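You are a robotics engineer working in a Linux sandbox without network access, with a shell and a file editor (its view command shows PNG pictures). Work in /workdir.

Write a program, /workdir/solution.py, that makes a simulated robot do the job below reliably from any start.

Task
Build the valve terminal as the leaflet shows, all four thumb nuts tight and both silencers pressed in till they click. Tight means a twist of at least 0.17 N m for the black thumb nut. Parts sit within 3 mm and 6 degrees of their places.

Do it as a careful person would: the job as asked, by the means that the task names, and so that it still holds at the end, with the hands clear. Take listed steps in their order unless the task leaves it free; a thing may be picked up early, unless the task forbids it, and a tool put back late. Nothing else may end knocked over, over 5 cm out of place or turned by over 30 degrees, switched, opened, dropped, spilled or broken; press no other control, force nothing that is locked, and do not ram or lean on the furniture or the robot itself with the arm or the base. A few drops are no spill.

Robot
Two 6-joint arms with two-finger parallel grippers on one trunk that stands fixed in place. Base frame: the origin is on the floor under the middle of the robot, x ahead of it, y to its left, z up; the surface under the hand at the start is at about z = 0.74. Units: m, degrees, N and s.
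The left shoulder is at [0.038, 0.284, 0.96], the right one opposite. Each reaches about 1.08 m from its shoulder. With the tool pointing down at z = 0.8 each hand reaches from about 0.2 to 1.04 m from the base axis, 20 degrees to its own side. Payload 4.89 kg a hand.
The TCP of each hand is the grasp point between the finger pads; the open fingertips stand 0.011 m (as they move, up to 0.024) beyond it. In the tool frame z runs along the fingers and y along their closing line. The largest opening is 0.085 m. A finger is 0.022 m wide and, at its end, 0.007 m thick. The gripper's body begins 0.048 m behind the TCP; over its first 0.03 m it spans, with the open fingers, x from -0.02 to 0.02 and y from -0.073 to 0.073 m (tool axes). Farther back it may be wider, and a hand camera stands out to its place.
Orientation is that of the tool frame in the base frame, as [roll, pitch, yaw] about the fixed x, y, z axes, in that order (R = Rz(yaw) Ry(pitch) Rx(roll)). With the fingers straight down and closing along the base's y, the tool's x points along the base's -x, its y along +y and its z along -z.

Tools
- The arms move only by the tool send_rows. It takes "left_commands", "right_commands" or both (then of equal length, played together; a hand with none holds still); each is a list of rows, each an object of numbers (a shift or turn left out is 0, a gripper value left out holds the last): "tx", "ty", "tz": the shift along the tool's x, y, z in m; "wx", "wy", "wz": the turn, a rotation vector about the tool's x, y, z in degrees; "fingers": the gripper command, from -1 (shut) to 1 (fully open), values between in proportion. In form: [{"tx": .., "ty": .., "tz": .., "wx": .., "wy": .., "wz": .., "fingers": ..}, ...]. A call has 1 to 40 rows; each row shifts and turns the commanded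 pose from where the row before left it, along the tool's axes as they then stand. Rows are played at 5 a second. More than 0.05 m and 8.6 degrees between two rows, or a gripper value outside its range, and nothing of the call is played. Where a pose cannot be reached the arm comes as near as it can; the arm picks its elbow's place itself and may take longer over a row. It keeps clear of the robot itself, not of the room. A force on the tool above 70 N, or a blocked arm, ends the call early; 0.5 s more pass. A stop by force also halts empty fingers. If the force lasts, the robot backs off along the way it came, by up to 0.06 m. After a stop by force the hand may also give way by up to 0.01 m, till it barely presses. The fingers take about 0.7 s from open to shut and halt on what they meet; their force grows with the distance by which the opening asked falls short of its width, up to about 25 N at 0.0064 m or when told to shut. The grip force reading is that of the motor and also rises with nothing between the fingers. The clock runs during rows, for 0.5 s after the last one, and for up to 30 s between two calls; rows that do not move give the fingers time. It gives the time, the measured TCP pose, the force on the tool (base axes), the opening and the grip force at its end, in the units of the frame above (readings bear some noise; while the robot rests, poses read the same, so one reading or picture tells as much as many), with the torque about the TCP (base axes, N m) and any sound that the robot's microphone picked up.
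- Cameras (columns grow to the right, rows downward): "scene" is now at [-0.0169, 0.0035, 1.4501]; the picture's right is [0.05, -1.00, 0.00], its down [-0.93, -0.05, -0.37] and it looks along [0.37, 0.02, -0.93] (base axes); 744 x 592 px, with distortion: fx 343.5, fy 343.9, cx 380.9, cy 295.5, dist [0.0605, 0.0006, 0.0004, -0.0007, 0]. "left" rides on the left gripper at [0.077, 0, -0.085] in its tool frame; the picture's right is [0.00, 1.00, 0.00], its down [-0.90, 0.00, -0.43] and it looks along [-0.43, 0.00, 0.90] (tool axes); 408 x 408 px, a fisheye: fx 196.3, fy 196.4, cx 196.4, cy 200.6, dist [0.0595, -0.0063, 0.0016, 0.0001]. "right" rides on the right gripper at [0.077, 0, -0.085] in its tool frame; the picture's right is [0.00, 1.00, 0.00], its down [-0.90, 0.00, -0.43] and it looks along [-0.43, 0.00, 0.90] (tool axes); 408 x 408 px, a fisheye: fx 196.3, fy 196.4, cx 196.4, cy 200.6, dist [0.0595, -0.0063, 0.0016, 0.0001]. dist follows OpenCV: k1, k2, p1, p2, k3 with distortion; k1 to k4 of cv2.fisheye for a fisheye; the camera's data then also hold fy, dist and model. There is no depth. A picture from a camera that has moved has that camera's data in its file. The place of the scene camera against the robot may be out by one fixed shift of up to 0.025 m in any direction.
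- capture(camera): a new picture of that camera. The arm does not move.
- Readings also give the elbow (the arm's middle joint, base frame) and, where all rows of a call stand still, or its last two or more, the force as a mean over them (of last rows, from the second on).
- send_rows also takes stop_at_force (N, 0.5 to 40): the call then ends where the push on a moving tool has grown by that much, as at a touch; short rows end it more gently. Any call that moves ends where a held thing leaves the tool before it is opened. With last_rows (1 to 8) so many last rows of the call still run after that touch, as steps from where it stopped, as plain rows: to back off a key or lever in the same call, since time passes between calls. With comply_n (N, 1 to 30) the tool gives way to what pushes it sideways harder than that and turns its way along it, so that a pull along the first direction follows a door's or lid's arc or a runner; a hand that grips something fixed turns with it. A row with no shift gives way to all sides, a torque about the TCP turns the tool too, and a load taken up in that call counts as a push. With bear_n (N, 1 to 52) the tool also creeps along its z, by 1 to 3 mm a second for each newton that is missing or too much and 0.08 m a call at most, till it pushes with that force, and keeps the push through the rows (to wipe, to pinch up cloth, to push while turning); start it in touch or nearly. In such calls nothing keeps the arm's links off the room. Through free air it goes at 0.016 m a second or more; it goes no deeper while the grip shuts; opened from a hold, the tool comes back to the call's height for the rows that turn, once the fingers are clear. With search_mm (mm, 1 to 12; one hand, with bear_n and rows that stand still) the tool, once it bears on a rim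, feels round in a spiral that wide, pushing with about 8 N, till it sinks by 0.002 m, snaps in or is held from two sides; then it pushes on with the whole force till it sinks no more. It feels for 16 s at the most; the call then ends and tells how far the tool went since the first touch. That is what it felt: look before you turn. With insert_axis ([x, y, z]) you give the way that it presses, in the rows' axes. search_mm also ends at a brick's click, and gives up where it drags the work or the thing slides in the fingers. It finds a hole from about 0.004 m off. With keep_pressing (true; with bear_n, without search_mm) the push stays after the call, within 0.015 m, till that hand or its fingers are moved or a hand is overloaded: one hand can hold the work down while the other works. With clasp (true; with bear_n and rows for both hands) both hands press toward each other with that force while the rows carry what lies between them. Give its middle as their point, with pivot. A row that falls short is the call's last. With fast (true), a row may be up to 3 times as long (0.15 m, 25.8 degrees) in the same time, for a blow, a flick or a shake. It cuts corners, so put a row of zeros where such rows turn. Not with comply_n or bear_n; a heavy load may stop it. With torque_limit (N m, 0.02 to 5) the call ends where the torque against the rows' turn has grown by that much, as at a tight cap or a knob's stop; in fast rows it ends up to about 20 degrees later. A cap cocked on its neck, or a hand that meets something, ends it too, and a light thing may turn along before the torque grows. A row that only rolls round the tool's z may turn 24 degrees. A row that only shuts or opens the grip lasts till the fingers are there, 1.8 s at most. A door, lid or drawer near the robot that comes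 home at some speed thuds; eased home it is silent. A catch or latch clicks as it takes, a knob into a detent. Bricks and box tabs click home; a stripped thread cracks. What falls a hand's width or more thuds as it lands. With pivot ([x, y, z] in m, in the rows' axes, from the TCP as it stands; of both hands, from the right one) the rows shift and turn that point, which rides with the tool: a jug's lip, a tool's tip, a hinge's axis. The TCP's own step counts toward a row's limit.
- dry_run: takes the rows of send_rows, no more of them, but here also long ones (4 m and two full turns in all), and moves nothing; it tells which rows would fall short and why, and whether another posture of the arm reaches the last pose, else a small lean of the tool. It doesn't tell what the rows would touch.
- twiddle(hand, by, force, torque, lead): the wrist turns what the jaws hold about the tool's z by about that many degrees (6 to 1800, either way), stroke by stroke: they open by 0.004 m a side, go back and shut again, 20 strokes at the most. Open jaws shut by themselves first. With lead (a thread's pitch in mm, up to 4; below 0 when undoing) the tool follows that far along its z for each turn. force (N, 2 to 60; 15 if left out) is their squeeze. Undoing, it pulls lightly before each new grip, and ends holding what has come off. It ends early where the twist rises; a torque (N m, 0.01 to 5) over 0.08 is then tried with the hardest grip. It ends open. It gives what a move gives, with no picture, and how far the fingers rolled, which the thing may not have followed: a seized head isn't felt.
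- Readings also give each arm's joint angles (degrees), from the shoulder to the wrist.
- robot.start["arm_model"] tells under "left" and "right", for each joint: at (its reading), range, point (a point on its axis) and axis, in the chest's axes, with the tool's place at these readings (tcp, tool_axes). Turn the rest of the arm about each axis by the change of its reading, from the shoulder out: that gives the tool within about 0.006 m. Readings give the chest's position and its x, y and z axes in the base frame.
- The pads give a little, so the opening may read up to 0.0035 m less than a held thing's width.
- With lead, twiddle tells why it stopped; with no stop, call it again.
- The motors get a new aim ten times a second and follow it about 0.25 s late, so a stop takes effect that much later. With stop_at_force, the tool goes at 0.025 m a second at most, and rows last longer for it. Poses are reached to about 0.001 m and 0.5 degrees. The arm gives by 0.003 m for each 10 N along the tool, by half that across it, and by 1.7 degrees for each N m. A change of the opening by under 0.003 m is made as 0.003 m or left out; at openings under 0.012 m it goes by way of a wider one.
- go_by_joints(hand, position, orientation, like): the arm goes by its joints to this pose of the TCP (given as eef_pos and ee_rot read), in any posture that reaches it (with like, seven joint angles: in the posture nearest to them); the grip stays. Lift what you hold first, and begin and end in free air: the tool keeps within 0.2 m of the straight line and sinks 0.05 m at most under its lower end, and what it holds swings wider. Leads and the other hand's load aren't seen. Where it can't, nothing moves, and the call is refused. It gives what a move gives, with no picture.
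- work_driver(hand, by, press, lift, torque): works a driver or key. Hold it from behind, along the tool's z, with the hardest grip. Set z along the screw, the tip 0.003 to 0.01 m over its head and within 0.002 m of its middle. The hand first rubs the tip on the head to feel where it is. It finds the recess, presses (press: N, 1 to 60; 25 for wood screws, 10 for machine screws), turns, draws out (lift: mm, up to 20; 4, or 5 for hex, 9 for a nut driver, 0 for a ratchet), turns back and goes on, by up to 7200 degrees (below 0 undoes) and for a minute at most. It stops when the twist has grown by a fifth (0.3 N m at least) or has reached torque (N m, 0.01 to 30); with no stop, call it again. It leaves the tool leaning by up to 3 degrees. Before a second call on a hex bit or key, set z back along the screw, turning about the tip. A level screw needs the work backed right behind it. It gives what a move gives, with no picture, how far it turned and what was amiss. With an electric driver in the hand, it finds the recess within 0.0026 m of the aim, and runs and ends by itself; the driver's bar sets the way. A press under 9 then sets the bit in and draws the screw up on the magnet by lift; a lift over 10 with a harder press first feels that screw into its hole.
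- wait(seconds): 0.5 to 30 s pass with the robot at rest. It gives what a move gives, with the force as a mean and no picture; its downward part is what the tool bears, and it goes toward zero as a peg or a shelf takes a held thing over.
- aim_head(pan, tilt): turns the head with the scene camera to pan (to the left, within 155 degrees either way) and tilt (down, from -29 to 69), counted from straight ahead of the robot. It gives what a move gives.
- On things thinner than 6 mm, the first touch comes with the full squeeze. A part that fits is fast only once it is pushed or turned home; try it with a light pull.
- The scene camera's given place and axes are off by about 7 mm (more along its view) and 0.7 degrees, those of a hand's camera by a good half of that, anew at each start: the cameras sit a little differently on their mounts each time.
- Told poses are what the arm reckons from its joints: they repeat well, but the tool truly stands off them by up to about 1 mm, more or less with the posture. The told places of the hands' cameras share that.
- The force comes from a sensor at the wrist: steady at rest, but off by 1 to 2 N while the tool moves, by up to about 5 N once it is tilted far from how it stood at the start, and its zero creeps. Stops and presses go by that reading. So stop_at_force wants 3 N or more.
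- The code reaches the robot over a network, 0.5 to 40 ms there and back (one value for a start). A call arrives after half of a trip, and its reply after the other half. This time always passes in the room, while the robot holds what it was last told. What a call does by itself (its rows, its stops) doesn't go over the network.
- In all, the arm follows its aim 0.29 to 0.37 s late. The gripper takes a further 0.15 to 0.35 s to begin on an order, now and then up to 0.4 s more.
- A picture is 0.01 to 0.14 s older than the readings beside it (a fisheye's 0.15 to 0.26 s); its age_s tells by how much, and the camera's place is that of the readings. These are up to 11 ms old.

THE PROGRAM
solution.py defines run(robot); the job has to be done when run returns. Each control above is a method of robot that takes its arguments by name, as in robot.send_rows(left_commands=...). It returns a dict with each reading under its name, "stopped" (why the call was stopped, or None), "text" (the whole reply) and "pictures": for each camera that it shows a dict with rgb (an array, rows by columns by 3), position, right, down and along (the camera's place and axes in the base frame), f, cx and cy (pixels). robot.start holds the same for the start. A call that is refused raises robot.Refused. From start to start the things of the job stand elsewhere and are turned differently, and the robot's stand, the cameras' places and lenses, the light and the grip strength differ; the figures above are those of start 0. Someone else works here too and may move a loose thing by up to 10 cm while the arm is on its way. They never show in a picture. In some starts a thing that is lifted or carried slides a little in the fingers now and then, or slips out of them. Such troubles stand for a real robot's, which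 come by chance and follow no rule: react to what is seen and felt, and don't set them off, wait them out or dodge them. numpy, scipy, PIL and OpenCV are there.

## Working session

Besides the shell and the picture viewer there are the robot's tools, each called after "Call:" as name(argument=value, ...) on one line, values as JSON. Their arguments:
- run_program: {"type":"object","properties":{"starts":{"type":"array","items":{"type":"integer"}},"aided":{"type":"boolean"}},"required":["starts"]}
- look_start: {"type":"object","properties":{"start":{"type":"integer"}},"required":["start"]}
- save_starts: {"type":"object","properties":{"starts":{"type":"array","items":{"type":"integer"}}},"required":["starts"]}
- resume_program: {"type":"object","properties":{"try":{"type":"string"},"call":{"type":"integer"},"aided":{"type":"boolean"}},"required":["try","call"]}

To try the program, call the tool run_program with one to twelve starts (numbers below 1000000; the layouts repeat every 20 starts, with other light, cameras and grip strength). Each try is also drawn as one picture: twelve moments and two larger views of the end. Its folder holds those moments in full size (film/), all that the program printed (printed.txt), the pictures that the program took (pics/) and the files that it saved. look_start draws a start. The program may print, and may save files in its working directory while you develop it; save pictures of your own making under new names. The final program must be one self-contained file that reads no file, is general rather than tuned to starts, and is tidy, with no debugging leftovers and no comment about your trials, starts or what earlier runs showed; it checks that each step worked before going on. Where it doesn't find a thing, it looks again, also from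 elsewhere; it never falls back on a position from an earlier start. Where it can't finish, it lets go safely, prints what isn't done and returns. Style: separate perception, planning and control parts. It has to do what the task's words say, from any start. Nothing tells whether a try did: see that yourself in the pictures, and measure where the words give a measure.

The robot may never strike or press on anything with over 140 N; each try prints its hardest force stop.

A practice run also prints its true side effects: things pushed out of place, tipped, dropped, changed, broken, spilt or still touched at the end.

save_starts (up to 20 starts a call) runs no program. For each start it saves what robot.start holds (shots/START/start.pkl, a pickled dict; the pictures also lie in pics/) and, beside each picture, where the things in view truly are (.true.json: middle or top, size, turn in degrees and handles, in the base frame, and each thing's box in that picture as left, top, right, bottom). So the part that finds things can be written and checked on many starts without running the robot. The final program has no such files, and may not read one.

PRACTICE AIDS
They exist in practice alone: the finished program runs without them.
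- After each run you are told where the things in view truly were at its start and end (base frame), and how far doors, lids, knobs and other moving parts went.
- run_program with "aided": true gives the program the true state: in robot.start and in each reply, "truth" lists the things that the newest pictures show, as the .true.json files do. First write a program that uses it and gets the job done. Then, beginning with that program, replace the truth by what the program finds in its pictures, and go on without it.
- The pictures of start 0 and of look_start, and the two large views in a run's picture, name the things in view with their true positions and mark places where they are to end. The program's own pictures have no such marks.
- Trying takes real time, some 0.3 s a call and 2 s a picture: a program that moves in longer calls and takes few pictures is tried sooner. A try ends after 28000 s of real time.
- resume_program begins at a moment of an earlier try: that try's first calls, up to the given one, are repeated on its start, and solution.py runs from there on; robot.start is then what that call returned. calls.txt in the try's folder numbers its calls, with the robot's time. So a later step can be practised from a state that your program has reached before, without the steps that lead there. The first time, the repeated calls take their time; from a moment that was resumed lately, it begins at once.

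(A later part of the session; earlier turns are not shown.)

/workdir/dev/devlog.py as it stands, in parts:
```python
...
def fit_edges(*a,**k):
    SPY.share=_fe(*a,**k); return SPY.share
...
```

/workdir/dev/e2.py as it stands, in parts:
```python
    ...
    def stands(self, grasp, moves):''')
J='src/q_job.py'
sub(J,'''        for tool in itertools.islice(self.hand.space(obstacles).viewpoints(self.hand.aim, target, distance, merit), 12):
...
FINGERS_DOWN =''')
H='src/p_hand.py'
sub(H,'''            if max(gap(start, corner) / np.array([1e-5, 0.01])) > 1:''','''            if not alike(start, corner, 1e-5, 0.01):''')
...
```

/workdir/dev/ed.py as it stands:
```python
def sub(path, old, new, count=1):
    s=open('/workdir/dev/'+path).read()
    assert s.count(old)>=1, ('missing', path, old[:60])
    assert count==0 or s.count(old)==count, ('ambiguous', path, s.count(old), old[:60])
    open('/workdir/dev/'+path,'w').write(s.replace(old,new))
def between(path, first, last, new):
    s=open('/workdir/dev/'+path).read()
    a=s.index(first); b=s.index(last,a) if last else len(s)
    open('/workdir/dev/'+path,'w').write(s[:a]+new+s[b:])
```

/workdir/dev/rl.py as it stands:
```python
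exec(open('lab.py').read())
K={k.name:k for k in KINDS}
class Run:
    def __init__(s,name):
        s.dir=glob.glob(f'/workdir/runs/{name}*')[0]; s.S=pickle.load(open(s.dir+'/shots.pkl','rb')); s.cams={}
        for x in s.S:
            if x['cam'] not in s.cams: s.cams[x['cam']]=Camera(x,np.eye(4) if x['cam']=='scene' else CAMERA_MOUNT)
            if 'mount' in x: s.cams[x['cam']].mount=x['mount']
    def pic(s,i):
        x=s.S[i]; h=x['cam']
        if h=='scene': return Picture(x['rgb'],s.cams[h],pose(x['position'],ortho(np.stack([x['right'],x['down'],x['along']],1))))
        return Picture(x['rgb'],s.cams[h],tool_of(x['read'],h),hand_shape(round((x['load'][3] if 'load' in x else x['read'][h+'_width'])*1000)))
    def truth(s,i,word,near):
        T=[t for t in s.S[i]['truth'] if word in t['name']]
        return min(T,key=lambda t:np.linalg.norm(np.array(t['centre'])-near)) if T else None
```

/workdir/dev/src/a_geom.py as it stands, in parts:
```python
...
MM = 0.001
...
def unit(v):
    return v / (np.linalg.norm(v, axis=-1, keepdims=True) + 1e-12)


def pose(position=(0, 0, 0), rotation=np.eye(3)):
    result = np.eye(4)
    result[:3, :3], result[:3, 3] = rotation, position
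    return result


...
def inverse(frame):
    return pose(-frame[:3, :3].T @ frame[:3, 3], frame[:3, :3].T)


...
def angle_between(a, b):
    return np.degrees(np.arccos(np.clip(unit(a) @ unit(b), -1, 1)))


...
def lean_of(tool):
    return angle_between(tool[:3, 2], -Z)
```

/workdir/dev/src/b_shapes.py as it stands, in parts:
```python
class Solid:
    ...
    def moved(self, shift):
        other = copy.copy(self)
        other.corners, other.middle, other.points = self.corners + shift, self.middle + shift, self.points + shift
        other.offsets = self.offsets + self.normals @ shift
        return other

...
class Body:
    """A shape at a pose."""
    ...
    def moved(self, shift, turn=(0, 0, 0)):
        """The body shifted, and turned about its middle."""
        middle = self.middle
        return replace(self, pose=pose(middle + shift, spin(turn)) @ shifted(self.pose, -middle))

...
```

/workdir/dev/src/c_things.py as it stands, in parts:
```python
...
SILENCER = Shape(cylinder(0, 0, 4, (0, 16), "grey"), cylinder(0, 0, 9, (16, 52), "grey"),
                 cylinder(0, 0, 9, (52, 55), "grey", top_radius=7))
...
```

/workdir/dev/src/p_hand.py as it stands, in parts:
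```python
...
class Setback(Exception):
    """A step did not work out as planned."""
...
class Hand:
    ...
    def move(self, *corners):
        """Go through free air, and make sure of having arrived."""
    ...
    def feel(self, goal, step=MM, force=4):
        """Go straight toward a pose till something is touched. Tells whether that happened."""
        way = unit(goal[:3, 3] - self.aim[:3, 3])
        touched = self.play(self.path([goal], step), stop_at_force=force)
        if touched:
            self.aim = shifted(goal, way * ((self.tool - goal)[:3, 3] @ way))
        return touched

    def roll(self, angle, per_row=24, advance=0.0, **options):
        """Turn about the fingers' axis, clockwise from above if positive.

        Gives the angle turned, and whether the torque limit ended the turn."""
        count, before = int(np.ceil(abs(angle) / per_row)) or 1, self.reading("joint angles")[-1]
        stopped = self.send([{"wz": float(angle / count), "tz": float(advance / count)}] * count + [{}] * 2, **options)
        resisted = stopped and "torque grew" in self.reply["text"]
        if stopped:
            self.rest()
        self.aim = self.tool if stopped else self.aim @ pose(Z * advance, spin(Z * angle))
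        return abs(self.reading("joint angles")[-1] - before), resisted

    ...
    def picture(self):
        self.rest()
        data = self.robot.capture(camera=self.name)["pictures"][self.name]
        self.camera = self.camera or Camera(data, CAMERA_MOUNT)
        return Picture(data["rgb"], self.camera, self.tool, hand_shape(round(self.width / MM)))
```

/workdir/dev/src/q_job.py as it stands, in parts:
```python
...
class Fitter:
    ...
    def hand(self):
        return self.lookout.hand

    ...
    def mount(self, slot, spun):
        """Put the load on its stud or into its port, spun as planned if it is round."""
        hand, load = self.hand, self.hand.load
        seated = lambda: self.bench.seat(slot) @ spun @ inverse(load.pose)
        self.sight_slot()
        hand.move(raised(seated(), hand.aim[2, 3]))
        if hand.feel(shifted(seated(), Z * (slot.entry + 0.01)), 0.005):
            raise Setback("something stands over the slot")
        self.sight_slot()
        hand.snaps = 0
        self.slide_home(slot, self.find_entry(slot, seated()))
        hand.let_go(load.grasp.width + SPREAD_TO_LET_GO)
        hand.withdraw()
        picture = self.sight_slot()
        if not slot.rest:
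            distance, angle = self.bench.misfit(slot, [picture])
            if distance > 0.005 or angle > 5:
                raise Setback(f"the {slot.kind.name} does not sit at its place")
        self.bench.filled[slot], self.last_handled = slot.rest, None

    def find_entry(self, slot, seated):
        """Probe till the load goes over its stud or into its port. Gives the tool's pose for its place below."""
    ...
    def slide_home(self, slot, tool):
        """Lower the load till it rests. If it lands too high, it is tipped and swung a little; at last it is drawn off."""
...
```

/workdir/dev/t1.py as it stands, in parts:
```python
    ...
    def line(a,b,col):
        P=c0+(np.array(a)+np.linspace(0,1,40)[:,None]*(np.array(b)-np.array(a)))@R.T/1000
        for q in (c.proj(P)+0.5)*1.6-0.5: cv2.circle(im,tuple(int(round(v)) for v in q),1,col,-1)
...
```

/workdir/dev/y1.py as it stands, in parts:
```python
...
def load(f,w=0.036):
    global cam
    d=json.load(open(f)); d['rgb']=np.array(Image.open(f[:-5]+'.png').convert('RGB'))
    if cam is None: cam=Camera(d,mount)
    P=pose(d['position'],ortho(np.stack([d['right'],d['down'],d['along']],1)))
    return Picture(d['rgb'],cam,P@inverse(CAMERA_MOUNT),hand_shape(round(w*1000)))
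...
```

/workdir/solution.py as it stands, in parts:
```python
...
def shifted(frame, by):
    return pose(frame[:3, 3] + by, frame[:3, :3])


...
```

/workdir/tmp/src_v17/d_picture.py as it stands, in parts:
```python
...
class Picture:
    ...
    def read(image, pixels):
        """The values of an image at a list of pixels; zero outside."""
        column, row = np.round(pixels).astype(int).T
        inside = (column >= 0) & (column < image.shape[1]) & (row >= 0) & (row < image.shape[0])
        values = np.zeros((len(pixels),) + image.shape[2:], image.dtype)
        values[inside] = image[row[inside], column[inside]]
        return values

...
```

View /workdir/tmp/a.png

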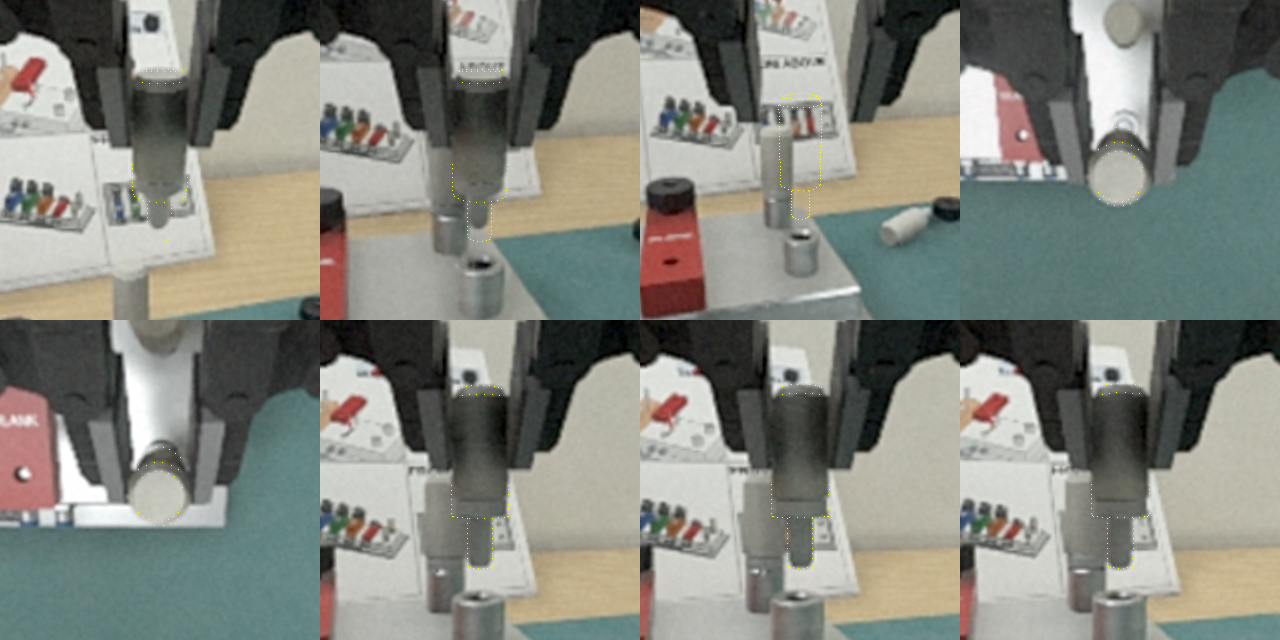

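```bash
cd /workdir/dev; cat > y5.py <<'EOF'
exec(open('rl.py').read())
rng=np.random.default_rng(0)
def measure2(load,picture,slack,margin):
    tool = picture.carrier
    held, closing = Body(load.shape, tool @ load.pose), tool[:3, 1]
    across = unit(np.cross(closing, Z)); up = np.cross(across, closing)
    moves=sorted(itertools.product((0,-4,4),(0,-4,4,-8),(0,-6,6,-12,12)),key=lambda m:m[0]**2+m[1]**2+m[2]**2/2)
    guesses=[held.moved((across*a+up*u)*MM,closing*t) for a,u,t in moves]
    sh=[fit_edges(g,[picture],[],slack,np.c_[across,closing,up],reach=2) for g in guesses]
    best,most=None,-1
    for g,s in zip(guesses,sh):
        if s>most+margin: best,most=g,s
    return best,most,sh[0]
for name in ('021_start6','017_start6','017_start18','016_start18'):
    r=Run(name)
    for i,x in enumerate(r.S):
        if 'load' in x and x['load'][0]=='silencer':
            p=r.pic(i); tool=p.carrier
            if lean_of(tool)<5: continue
            b0=Body(SILENCER,tool@x['load'][1]); t=r.truth(i,'silencer',b0.middle); o=[]
            for k in range(3):
                cl=tool[:3,1]; ac=unit(np.cross(cl,Z))
                b1=b0 if k==0 or t['tilt']>3 else b0.moved((ac*rng.normal()*2.5+Z*rng.uniform(0,4))*MM,cl*rng.normal()*6)
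                t0=time.time(); b,s,s0=measure2(Body(SILENCER,inverse(tool)@b1.pose),p,[0.001,5e-5,0.001,0.05,2,0.05],0.04)
                o.append('%s %4.1f (%.2f<%.2f)'%(np.round((b.middle-t['centre'])*1e3,1),angle_between(b.pose[:3,2],Z),s0,s))
            print(name[4:],i,'cam up' if tool[2,0]>0 else 'cam low',t['tilt'],np.round((b0.middle-t['centre'])*1e3,1),*o,'%.1fs'%(time.time()-t0),sep=' | ')
EOF
OMP_NUM_THREADS=1 python3 y5.py
```

```text
start6 | 53 | cam low | 11 | [-4.1  1.   0.5] | [ 0.5 -0.2  0.4] 12.5 (0.46<0.68) | [ 0.5 -0.2  0.4] 12.5 (0.46<0.68) | [ 0.5 -0.2  0.4] 12.5 (0.46<0.68) | 0.6s
start6 | 54 | cam low | 11 | [-4.   1.   0.3] | [ 0.3 -0.1  0.6] 13.9 (0.47<0.64) | [ 0.3 -0.1  0.6] 13.9 (0.47<0.64) | [ 0.3 -0.1  0.6] 13.9 (0.47<0.64) | 0.5s
start6 | 85 | cam up | 0 | [-0.4  0.1  0.5] | [-0.6  0.1  0.7]  1.2 (0.80<0.80) | [-0.6  0.1  1.6]  1.6 (0.80<0.80) | [-3.8  0.  -0.4]  8.1 (0.82<0.88) | 0.8s
start6 | 86 | cam up | 0 | [0.  0.1 0.4] | [-0.2  0.1  0.5]  1.1 (0.67<0.67) | [-2.1  0.   7.4]  7.5 (0.69<0.82) | [-2.4  0.   3.6]  7.1 (0.31<0.78) | 0.4s
start6 | 152 | cam low | 0 | [ 0.3 -0.5 -0.2] | [ 3.5 -1.3  0.5]  5.5 (0.76<0.91) | [ 0.  -0.4 -0.2]  1.3 (0.51<0.73) | [ 2.2 -0.9  0.4]  7.0 (0.52<0.86) | 0.5s
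start6 | 153 | cam low | 0 | [-0.2  0.2  0.4] | [ 0.8 -0.1  0.4]  0.5 (0.71<0.71) | [ 4.6 -1.1  1.2]  1.4 (0.42<0.69) | [ 7.2 -1.8  4.3]  2.7 (0.46<0.60) | 0.4s
start6 | 159 | cam low | 0 | [ 0.9  0.3 -0.1] | [ 1.4  0.2 -0.1]  0.2 (0.82<0.82) | [ 3.  -0.3  0.3]  4.6 (0.81<0.81) | [ 2.1 -0.  -0.1]  0.5 (0.57<0.83) | 0.4s
start6 | 160 | cam low | 0 | [1.1 0.3 0.1] | [1.7 0.1 0.1]  0.3 (0.67<0.67) | [ 2.5 -0.1  0.2]  0.7 (0.46<0.71) | [ 6.1 -1.   1. ]  3.9 (0.47<0.62) | 0.6s
start6 | 166 | cam low | 0 | [ 1.2 -0.1  0.7] | [ 4.4 -0.9  1.1]  5.4 (0.80<0.85) | [ 3.1 -0.6  0.7]  1.7 (0.46<0.85) | [ 1.5 -0.2  0.5]  2.2 (0.54<0.78) | 0.5s
start6 | 167 | cam low | 0 | [ 1.2 -0.1  0.8] | [ 1.6 -0.2  0.5]  0.1 (0.70<0.70) | [ 4.3 -0.9  1.2]  4.1 (0.42<0.68) | [ 4.2 -0.9  1.1]  0.4 (0.30<0.68) | 0.6s
start18 | 149 | cam low | 1 | [ 0.6 -0.3  0.8] | [3.2 2.3 0.6]  0.4 (0.54<0.80) | [3.5 2.7 0.5]  1.6 (0.48<0.74) | [1.8 0.9 0.4]  2.0 (0.35<0.69) | 0.5s
start18 | 150 | cam low | 1 | [ 0.4 -0.7  0.5] | [3.1 2.  0.3]  0.5 (0.42<0.70) | [1.2 0.2 0.7]  9.5 (0.32<0.64) | [4.4 3.3 0.9]  4.2 (0.62<0.70) | 0.5s
start18 | 156 | cam up | 0 | [-0.4  0.1  0.7] | [-4.   2.1  4.7]  5.1 (0.59<0.64) | [-4.3  2.3  5.6]  5.0 (0.16<0.60) | [-5.4  2.9  5.8]  8.0 (0.54<0.62) | 0.4s
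start18 | 157 | cam up | 0 | [-0.2  0.1  1.1] | [-0.2  0.1 -6.9] 13.5 (0.59<0.70) | [ 0.1 -0.1  1. ]  1.5 (0.10<0.63) | [-4.6  2.6  7.6]  5.2 (0.24<0.53) | 0.4s
```

```bash
cd /workdir/dev; python3 - <<'EOF'
from ed import *
q='src/q_job.py'
sub(q,'''        self.slide_home(slot, self.find_entry(slot, seated()))
''','''        self.slide_home(slot, self.find_entry(slot, seated()))
        if lean_of(hand.aim) > 10 and not hand.is_hemmed_in():
            raise Setback(f"the {slot.kind.name} went down beside its place")
''')
sub('src/p_hand.py','''    def roll(self, angle''','''    def is_hemmed_in(self):
        """Whether something holds the load from both sides, across the fingers' closing line."""
        middle, across = self.aim, unit(np.cross(self.aim[:3, 1], Z))
        touches = [self.feel(shifted(middle, across * reach)) for reach in (0.006, -0.006)]
        self.move(middle)
        return all(touches)

    def roll(self, angle''')
EOF
cat src/*.py devlog.py > ../solution.py; python3 -c "import ast;ast.parse(open('../solution.py').read())"; (for i in $(seq 1 100); do free -m | sed -n 2p; sleep 30; done > ../tmp/mem.txt 2>&1 &)
```

```text
(no output)
```

Call:
run_program(starts=[1,2,3,7,8,9,12], aided=true)

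```text
start 1: the program ran to its end; ended at 1802 s after 1203 calls; force stops 0; side effects: none; picture: runs/022_start1/film.png
truly, at the start (base frame, m): valve manifold middle [0.52, 0.049, 0.806], turned 96.0 degrees; blue valve middle [0.656, 0.231, 0.774], turned 141.0 degrees; solenoid coil middle [0.522, 0.401, 0.767], turned -25.0 degrees; green valve middle [0.671, -0.032, 0.774], turned 60.0 degrees; solenoid coil middle [0.615, 0.39, 0.767], turned -120.0 degrees; orange valve middle [0.63, 0.479, 0.772], turned -10.0 degrees; solenoid coil middle [0.396, 0.191, 0.767], turned 28.0 degrees; red blanking plate middle [0.664, -0.321, 0.76], turned -12.0 degrees; black thumb nut middle [0.559, -0.26, 0.759], turned -105.0 degrees; black thumb nut middle [0.396, -0.032, 0.759], turned -149.0 degrees; black thumb nut middle [0.59, -0.192, 0.759], turned -157.0 degrees; black thumb nut middle [0.438, -0.258, 0.759], turned 144.0 degrees; white silencer middle [0.465, -0.201, 0.779], turned 4.0 degrees; white silencer middle [0.687, 0.046, 0.779], turned -78.0 degrees; valve terminal leaflet middle [0.83, 0.185, 0.873], turned -91.0 degrees; valve terminal board middle [0.542, 0.063, 0.755], turned -88.0 degrees
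truly, at the end (base frame, m): valve manifold middle [0.52, 0.049, 0.806], turned 96.0 degrees; blue valve middle [0.532, -0.054, 0.812], turned 96.0 degrees; solenoid coil middle [0.496, -0.006, 0.835], turned 96.0 degrees; green valve middle [0.526, -0.003, 0.812], turned 96.0 degrees; solenoid coil middle [0.49, 0.046, 0.835], turned 97.0 degrees; orange valve middle [0.52, 0.049, 0.812], turned 97.0 degrees; solenoid coil middle [0.501, -0.058, 0.835], turned 96.0 degrees; red blanking plate middle [0.515, 0.101, 0.798], turned 97.0 degrees; black thumb nut middle [0.502, -0.005, 0.857], turned -139.0 degrees; black thumb nut middle [0.491, 0.098, 0.813], turned -171.0 degrees; black thumb nut middle [0.508, -0.057, 0.857], turned 178.0 degrees; black thumb nut middle [0.497, 0.046, 0.857], turned 129.0 degrees; white silencer middle [0.533, 0.161, 0.82], turned 17.0 degrees; white silencer middle [0.484, 0.156, 0.82], turned -80.0 degrees
green valve: the green valve slipped out of the fingers
coil on the green valve: the coil slipped out of the fingers
The valve terminal is built.

start 2: the program ran to its end; ended at 1650 s after 1061 calls; force stops 0; side effects: none; picture: runs/022_start2/film.png
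truly, at the start (base frame, m): valve manifold middle [0.437, -0.139, 0.806], turned -89.0 degrees; blue valve middle [0.451, 0.136, 0.774], turned -84.0 degrees; solenoid coil middle [0.242, -0.149, 0.767], turned -135.0 degrees; green valve middle [0.333, 0.192, 0.774], turned -87.0 degrees; solenoid coil middle [0.242, 0.152, 0.767], turned -39.0 degrees; orange valve middle [0.472, 0.243, 0.774], turned -22.0 degrees; solenoid coil middle [0.54, 0.186, 0.767], turned -97.0 degrees; red blanking plate middle [0.416, -0.371, 0.76], turned -46.0 degrees; black thumb nut middle [0.244, -0.068, 0.759], turned -5.0 degrees; black thumb nut middle [0.311, -0.167, 0.759], turned 163.0 degrees; black thumb nut middle [0.539, -0.281, 0.759], turned 76.0 degrees; black thumb nut middle [0.259, -0.239, 0.759], turned 80.0 degrees; white silencer middle [0.53, -0.157, 0.779], turned -50.0 degrees; white silencer middle [0.488, -0.546, 0.767], turned -143.0 degrees; valve terminal leaflet middle [0.672, -0.185, 0.873], turned -91.0 degrees; valve terminal board middle [0.387, -0.141, 0.755], turned -89.0 degrees
truly, at the end (base frame, m): valve manifold middle [0.438, -0.139, 0.806], turned -89.0 degrees; blue valve middle [0.435, -0.036, 0.812], turned -89.0 degrees; solenoid coil middle [0.468, -0.088, 0.835], turned -90.0 degrees; green valve middle [0.437, -0.088, 0.812], turned -89.0 degrees; solenoid coil middle [0.469, -0.139, 0.835], turned -89.0 degrees; orange valve middle [0.438, -0.14, 0.812], turned -89.0 degrees; solenoid coil middle [0.466, -0.035, 0.835], turned -90.0 degrees; red blanking plate middle [0.438, -0.191, 0.798], turned -89.0 degrees; black thumb nut middle [0.461, -0.087, 0.857], turned -30.0 degrees; black thumb nut middle [0.459, -0.035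, 0.857], turned 144.0 degrees; black thumb nut middle [0.463, -0.191, 0.813], turned 17.0 degrees; black thumb nut middle [0.462, -0.139, 0.857], turned 67.0 degrees; white silencer middle [0.465, -0.249, 0.82], turned -50.0 degrees; white silencer middle [0.415, -0.25, 0.82], turned -141.0 degrees
The valve terminal is built.

start 3: the program ran to its end; ended at 1561 s after 1027 calls; force stops 0; side effects: none; picture: runs/022_start3/film.png
truly, at the start (base frame, m): valve manifold middle [0.583, 0.08, 0.806], turned -90.0 degrees; blue valve middle [0.634, 0.297, 0.774], turned 95.0 degrees; solenoid coil middle [0.592, 0.347, 0.767], turned 80.0 degrees; green valve middle [0.409, 0.226, 0.774], turned -141.0 degrees; solenoid coil middle [0.487, 0.235, 0.767], turned -177.0 degrees; orange valve middle [0.461, 0.31, 0.774], turned -100.0 degrees; solenoid coil middle [0.435, 0.117, 0.767], turned 107.0 degrees; red blanking plate middle [0.393, -0.116, 0.76], turned -26.0 degrees; black thumb nut middle [0.451, -0.33, 0.752], turned 111.0 degrees; black thumb nut middle [0.632, -0.279, 0.759], turned 34.0 degrees; black thumb nut middle [0.544, -0.132, 0.759], turned 15.0 degrees; black thumb nut middle [0.487, 0.019, 0.759], turned 36.0 degrees; white silencer middle [0.688, -0.165, 0.779], turned -88.0 degrees; white silencer middle [0.406, -0.015, 0.779], turned 77.0 degrees; valve terminal board middle [0.533, 0.08, 0.755], turned -90.0 degrees; valve terminal leaflet middle [0.864, 0.011, 0.873], turned -83.0 degrees
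truly, at the end (base frame, m): valve manifold middle [0.583, 0.08, 0.806], turned -90.0 degrees; blue valve middle [0.584, 0.184, 0.812], turned -90.0 degrees; solenoid coil middle [0.615, 0.079, 0.835], turned -90.0 degrees; green valve middle [0.584, 0.132, 0.812], turned -90.0 degrees; solenoid coil middle [0.615, 0.183, 0.835], turned -90.0 degrees; orange valve middle [0.584, 0.08, 0.812], turned -90.0 degrees; solenoid coil middle [0.614, 0.132, 0.835], turned -90.0 degrees; red blanking plate middle [0.584, 0.028, 0.798], turned -90.0 degrees; black thumb nut middle [0.607, 0.08, 0.857], turned 116.0 degrees; black thumb nut middle [0.607, 0.132, 0.857], turned 22.0 degrees; black thumb nut middle [0.607, 0.184, 0.857], turned -6.0 degrees; black thumb nut middle [0.607, 0.028, 0.813], turned 0.0 degrees; white silencer middle [0.608, -0.03, 0.82], turned -69.0 degrees; white silencer middle [0.558, -0.03, 0.82], turned 86.0 degrees
The valve terminal is built.

start 7: the program ran to its end; ended at 1561 s after 1052 calls; force stops 0; side effects: none; picture: runs/022_start7/film.png
truly, at the start (base frame, m): valve manifold middle [0.439, -0.016, 0.806], turned 20.0 degrees; blue valve middle [0.428, 0.213, 0.774], turned -5.0 degrees; solenoid coil middle [0.333, 0.193, 0.767], turned -101.0 degrees; green valve middle [0.583, 0.157, 0.774], turned -128.0 degrees; solenoid coil middle [0.451, 0.355, 0.767], turned 135.0 degrees; orange valve middle [0.356, 0.334, 0.774], turned 91.0 degrees; solenoid coil middle [0.495, 0.177, 0.767], turned 22.0 degrees; red blanking plate middle [0.463, -0.403, 0.76], turned 116.0 degrees; black thumb nut middle [0.525, -0.189, 0.759], turned -21.0 degrees; black thumb nut middle [0.468, -0.294, 0.759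], turned -67.0 degrees; black thumb nut middle [0.32, -0.308, 0.759], turned -132.0 degrees; black thumb nut middle [0.315, -0.411, 0.759], turned -130.0 degrees; white silencer middle [0.505, -0.327, 0.779], turned -94.0 degrees; white silencer middle [0.323, -0.209, 0.779], turned 98.0 degrees; valve terminal leaflet middle [0.79, -0.084, 0.873], turned -100.0 degrees; valve terminal board middle [0.451, -0.037, 0.755], turned -93.0 degrees
truly, at the end (base frame, m): valve manifold middle [0.44, -0.016, 0.806], turned 20.0 degrees; blue valve middle [0.343, -0.051, 0.812], turned 20.0 degrees; solenoid coil middle [0.332, -0.021, 0.835], turned 19.0 degrees; green valve middle [0.392, -0.034, 0.812], turned 20.0 degrees; solenoid coil middle [0.43, 0.014, 0.835], turned 19.0 degrees; orange valve middle [0.44, -0.015, 0.812], turned 19.0 degrees; solenoid coil middle [0.381, -0.004, 0.835], turned 19.0 degrees; red blanking plate middle [0.489, 0.002, 0.798], turned 20.0 degrees; black thumb nut middle [0.481, 0.024, 0.813], turned -44.0 degrees; black thumb nut middle [0.383, -0.011, 0.857], turned -78.0 degrees; black thumb nut middle [0.334, -0.028, 0.857], turned -158.0 degrees; black thumb nut middle [0.432, 0.007, 0.857], turned -179.0 degrees; white silencer middle [0.552, -0.002, 0.82], turned -88.0 degrees; white silencer middle [0.535, 0.045, 0.82], turned 107.0 degrees
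coil on the blue valve: the coil slipped out of the fingers
The valve terminal is built.

start 8: the program ran to its end; ended at 1951 s after 1313 calls; force stops 0; side effects: none; picture: runs/022_start8/film.png
truly, at the start (base frame, m): valve manifold middle [0.512, 0.051, 0.806], turned 174.0 degrees; blue valve middle [0.431, 0.41, 0.774], turned -9.0 degrees; solenoid coil middle [0.588, 0.405, 0.767], turned -86.0 degrees; green valve middle [0.626, 0.276, 0.774], turned 101.0 degrees; solenoid coil middle [0.635, 0.329, 0.767], turned 96.0 degrees; orange valve middle [0.352, 0.404, 0.774], turned -172.0 degrees; solenoid coil middle [0.4, 0.187, 0.767], turned -34.0 degrees; red blanking plate middle [0.385, -0.073, 0.76], turned -86.0 degrees; black thumb nut middle [0.642, -0.076, 0.759], turned 159.0 degrees; black thumb nut middle [0.605, -0.17, 0.759], turned -6.0 degrees; black thumb nut middle [0.604, -0.319, 0.759], turned 105.0 degrees; black thumb nut middle [0.589, -0.241, 0.759], turned 90.0 degrees; white silencer middle [0.408, -0.318, 0.779], turned -48.0 degrees; white silencer middle [0.362, -0.165, 0.779], turned 6.0 degrees; valve terminal leaflet middle [0.817, -0.076, 0.873], turned -97.0 degrees; valve terminal board middle [0.483, 0.01, 0.755], turned -89.0 degrees
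truly, at the end (base frame, m): valve manifold middle [0.512, 0.051, 0.806], turned 174.0 degrees; blue valve middle [0.617, 0.041, 0.812], turned 175.0 degrees; solenoid coil middle [0.509, 0.02, 0.835], turned 175.0 degrees; green valve middle [0.564, 0.045, 0.812], turned 174.0 degrees; solenoid coil middle [0.561, 0.014, 0.835], turned 174.0 degrees; orange valve middle [0.513, 0.052, 0.812], turned 174.0 degrees; solenoid coil middle [0.613, 0.011, 0.835], turned 175.0 degrees; red blanking plate middle [0.46, 0.055, 0.798], turned 175.0 degrees; black thumb nut middle [0.458, 0.032, 0.813], turned 130.0 degrees; black thumb nut middle [0.614, 0.017, 0.857], turned -18.0 degrees; black thumb nut middle [0.51, 0.027, 0.857], turned -44.0 degrees; black thumb nut middle [0.562, 0.022, 0.857], turned 71.0 degrees; white silencer middle [0.405, 0.087, 0.82], turned -55.0 degrees; white silencer middle [0.4, 0.037, 0.82], turned 9.0 degrees
thumb nut on the orange valve: the thumb nut is not on its stud
The valve terminal is built.

start 9: the program ran to its end; ended at 1695 s after 1132 calls; force stops 0; side effects: none; picture: runs/022_start9/film.png
truly, at the start (base frame, m): valve manifold middle [0.49, -0.023, 0.805], turned 178.0 degrees; blue valve middle [0.552, 0.121, 0.774], turned 103.0 degrees; solenoid coil middle [0.498, 0.275, 0.767], turned 61.0 degrees; green valve middle [0.443, 0.164, 0.774], turned 81.0 degrees; solenoid coil middle [0.297, 0.019, 0.767], turned 119.0 degrees; orange valve middle [0.311, 0.373, 0.774], turned 14.0 degrees; solenoid coil middle [0.572, 0.465, 0.754], turned -45.0 degrees; red blanking plate middle [0.605, -0.238, 0.758], turned -66.0 degrees; black thumb nut middle [0.386, 0.112, 0.759],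 turned 47.0 degrees; black thumb nut middle [0.398, -0.183, 0.759], turned -141.0 degrees; black thumb nut middle [0.392, -0.382, 0.75], turned -1.0 degrees; black thumb nut middle [0.483, -0.354, 0.759], turned 27.0 degrees; white silencer middle [0.281, -0.191, 0.779], turned -149.0 degrees; white silencer middle [0.334, -0.303, 0.779], turned 39.0 degrees; valve terminal leaflet middle [0.789, -0.027, 0.873], turned -86.0 degrees; valve terminal board middle [0.433, 0.03, 0.755], turned -90.0 degrees
truly, at the end (base frame, m): valve manifold middle [0.489, -0.023, 0.805], turned 178.0 degrees; blue valve middle [0.593, -0.028, 0.81], turned 177.0 degrees; solenoid coil middle [0.539, -0.056, 0.833], turned 177.0 degrees; green valve middle [0.54, -0.025, 0.81], turned 178.0 degrees; solenoid coil middle [0.591, -0.058, 0.833], turned 177.0 degrees; orange valve middle [0.488, -0.024, 0.811], turned 178.0 degrees; solenoid coil middle [0.487, -0.054, 0.834], turned 178.0 degrees; red blanking plate middle [0.436, -0.021, 0.797], turned 178.0 degrees; black thumb nut middle [0.592, -0.051, 0.855], turned 26.0 degrees; black thumb nut middle [0.436, -0.045, 0.813], turned -154.0 degrees; black thumb nut middle [0.488, -0.047, 0.856], turned -34.0 degrees; black thumb nut middle [0.54, -0.049, 0.856], turned 11.0 degrees; white silencer middle [0.378, -0.044, 0.82], turned -143.0 degrees; white silencer middle [0.38, 0.006, 0.82], turned 47.0 degrees
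The valve terminal is built.

start 12: the program ran to its end; ended at 1995 s after 1295 calls; force stops 0; side effects: none; picture: runs/022_start12/film.png
truly, at the start (base frame, m): valve manifold middle [0.429, -0.015, 0.806], turned -90.0 degrees; blue valve middle [0.253, 0.058, 0.774], turned -86.0 degrees; solenoid coil middle [0.412, 0.371, 0.767], turned 49.0 degrees; green valve middle [0.558, 0.11, 0.77], turned -33.0 degrees; solenoid coil middle [0.526, 0.368, 0.767], turned 165.0 degrees; orange valve middle [0.327, 0.253, 0.774], turned -106.0 degrees; solenoid coil middle [0.575, 0.206, 0.754], turned -104.0 degrees; red blanking plate middle [0.398, -0.239, 0.76], turned 23.0 degrees; black thumb nut middle [0.319, -0.116, 0.759], turned 151.0 degrees; black thumb nut middle [0.29, -0.05, 0.759], turned -53.0 degrees; black thumb nut middle [0.259, -0.387, 0.759], turned 98.0 degrees; black thumb nut middle [0.24, -0.17, 0.759], turned -63.0 degrees; white silencer middle [0.584, -0.041, 0.749], turned 99.0 degrees; white silencer middle [0.524, -0.323, 0.779], turned 134.0 degrees; valve terminal leaflet middle [0.728, -0.08, 0.873], turned -87.0 degrees; valve terminal board middle [0.379, -0.015, 0.755], turned -90.0 degrees
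truly, at the end (base frame, m): valve manifold middle [0.43, -0.015, 0.806], turned -90.0 degrees; blue valve middle [0.429, 0.089, 0.812], turned -91.0 degrees; solenoid coil middle [0.461, 0.038, 0.835], turned -90.0 degrees; green valve middle [0.431, 0.036, 0.812], turned -90.0 degrees; solenoid coil middle [0.461, -0.016, 0.835], turned -90.0 degrees; orange valve middle [0.43, -0.016, 0.812], turned -90.0 degrees; solenoid coil middle [0.46, 0.088, 0.835], turned -90.0 degrees; red blanking plate middle [0.43, -0.067, 0.798], turned -90.0 degrees; black thumb nut middle [0.454, -0.067, 0.813], turned 125.0 degrees; black thumb nut middle [0.454, 0.089, 0.857], turned -64.0 degrees; black thumb nut middle [0.454, -0.015, 0.857], turned 83.0 degrees; black thumb nut middle [0.454, 0.037, 0.857], turned -78.0 degrees; white silencer middle [0.405, -0.125, 0.82], turned 47.0 degrees; white silencer middle [0.455, -0.125, 0.82], turned 146.0 degrees
The valve terminal is built.
```

```bash
cd /workdir; ls runs | tail -12; wc -l dev/src/*.py; grep -E "SETBACK|END|roll|bear|NO PLAN|hindrance|regain" runs/022_start8/log.txt | cut -c1-220 | head -100
```

```text
020_start3
020_start7
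020_start8
020_start9
021_start6
022_start1
022_start12
022_start2
022_start3
022_start7
022_start8
022_start9
  105 dev/src/a_geom.py
  119 dev/src/b_shapes.py
  143 dev/src/c_things.py
  188 dev/src/d_picture.py
  234 dev/src/e_survey.py
   50 dev/src/f_fixtures.py
  133 dev/src/g_bench.py
   65 dev/src/k_arm.py
   88 dev/src/l_space.py
  165 dev/src/m_grasps.py
  159 dev/src/p_hand.py
  485 dev/src/q_job.py
 1934 total
 635  951.8 p83      roll 78: 60 True limit 0.10 F [-0.3, -1.4, 0.5] w 0.024 11.1
 642  961.0 p83      roll 78: 11 True limit 0.27 F [0.4, -1.3, 0.1] w 0.024 43.8
 649  969.9 p83      roll 78: 11 True limit 0.27 F [1.4, -1.3, -0.4] w 0.024 43.7
 740 1115.8 p90      roll 288: 165 True limit 0.10 F [-0.8, -0.6, -0.8] w 0.0245 11.3
 747 1126.1 p90      roll 120: 14 True limit 0.27 F [-1.9, -0.2, -0.3] w 0.0248 43.7
 754 1133.8 p90      roll 120: 2 True limit 0.27 F [-0.4, -0.8, -0.7] w 0.024 43.8
 844 1282.0 p97      roll 288: 159 True limit 0.10 F [-2.1, 0.1, -0.2] w 0.0245 11.5
 851 1293.2 p97      roll 120: 28 True limit 0.27 F [0.1, -0.3, -0.4] w 0.024 44.3
 858 1301.2 p97      roll 120: 2 True limit 0.27 F [-2.1, 0.0, 0.5] w 0.024 43.6
 912 1374.4 p104 SETBACK the thumb nut is not on its stud
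1191 1786.3 p144     roll 288: 141 True limit 0.10 F [-0.1, 0.9, 0.2] w 0.024 11.0
1198 1797.5 p144     roll 120: 28 True limit 0.27 F [0.3, 0.5, 0.0] w 0.0248 43.4
1205 1805.7 p144     roll 120: 4 True limit 0.27 F [-1.1, -1.0, 1.5] w 0.0248 43.9
1253 1871.1 p151     bear 20 snaps 1 z 0.8717 F [-3.1, -3.1, 19.5]
1304 1937.8 p158     bear 20 snaps 1 z 0.8718 F [-2.4, -2.8, 18.3]
1313 1951.1 p158 END real 1771 cpu 184 MB 469
```

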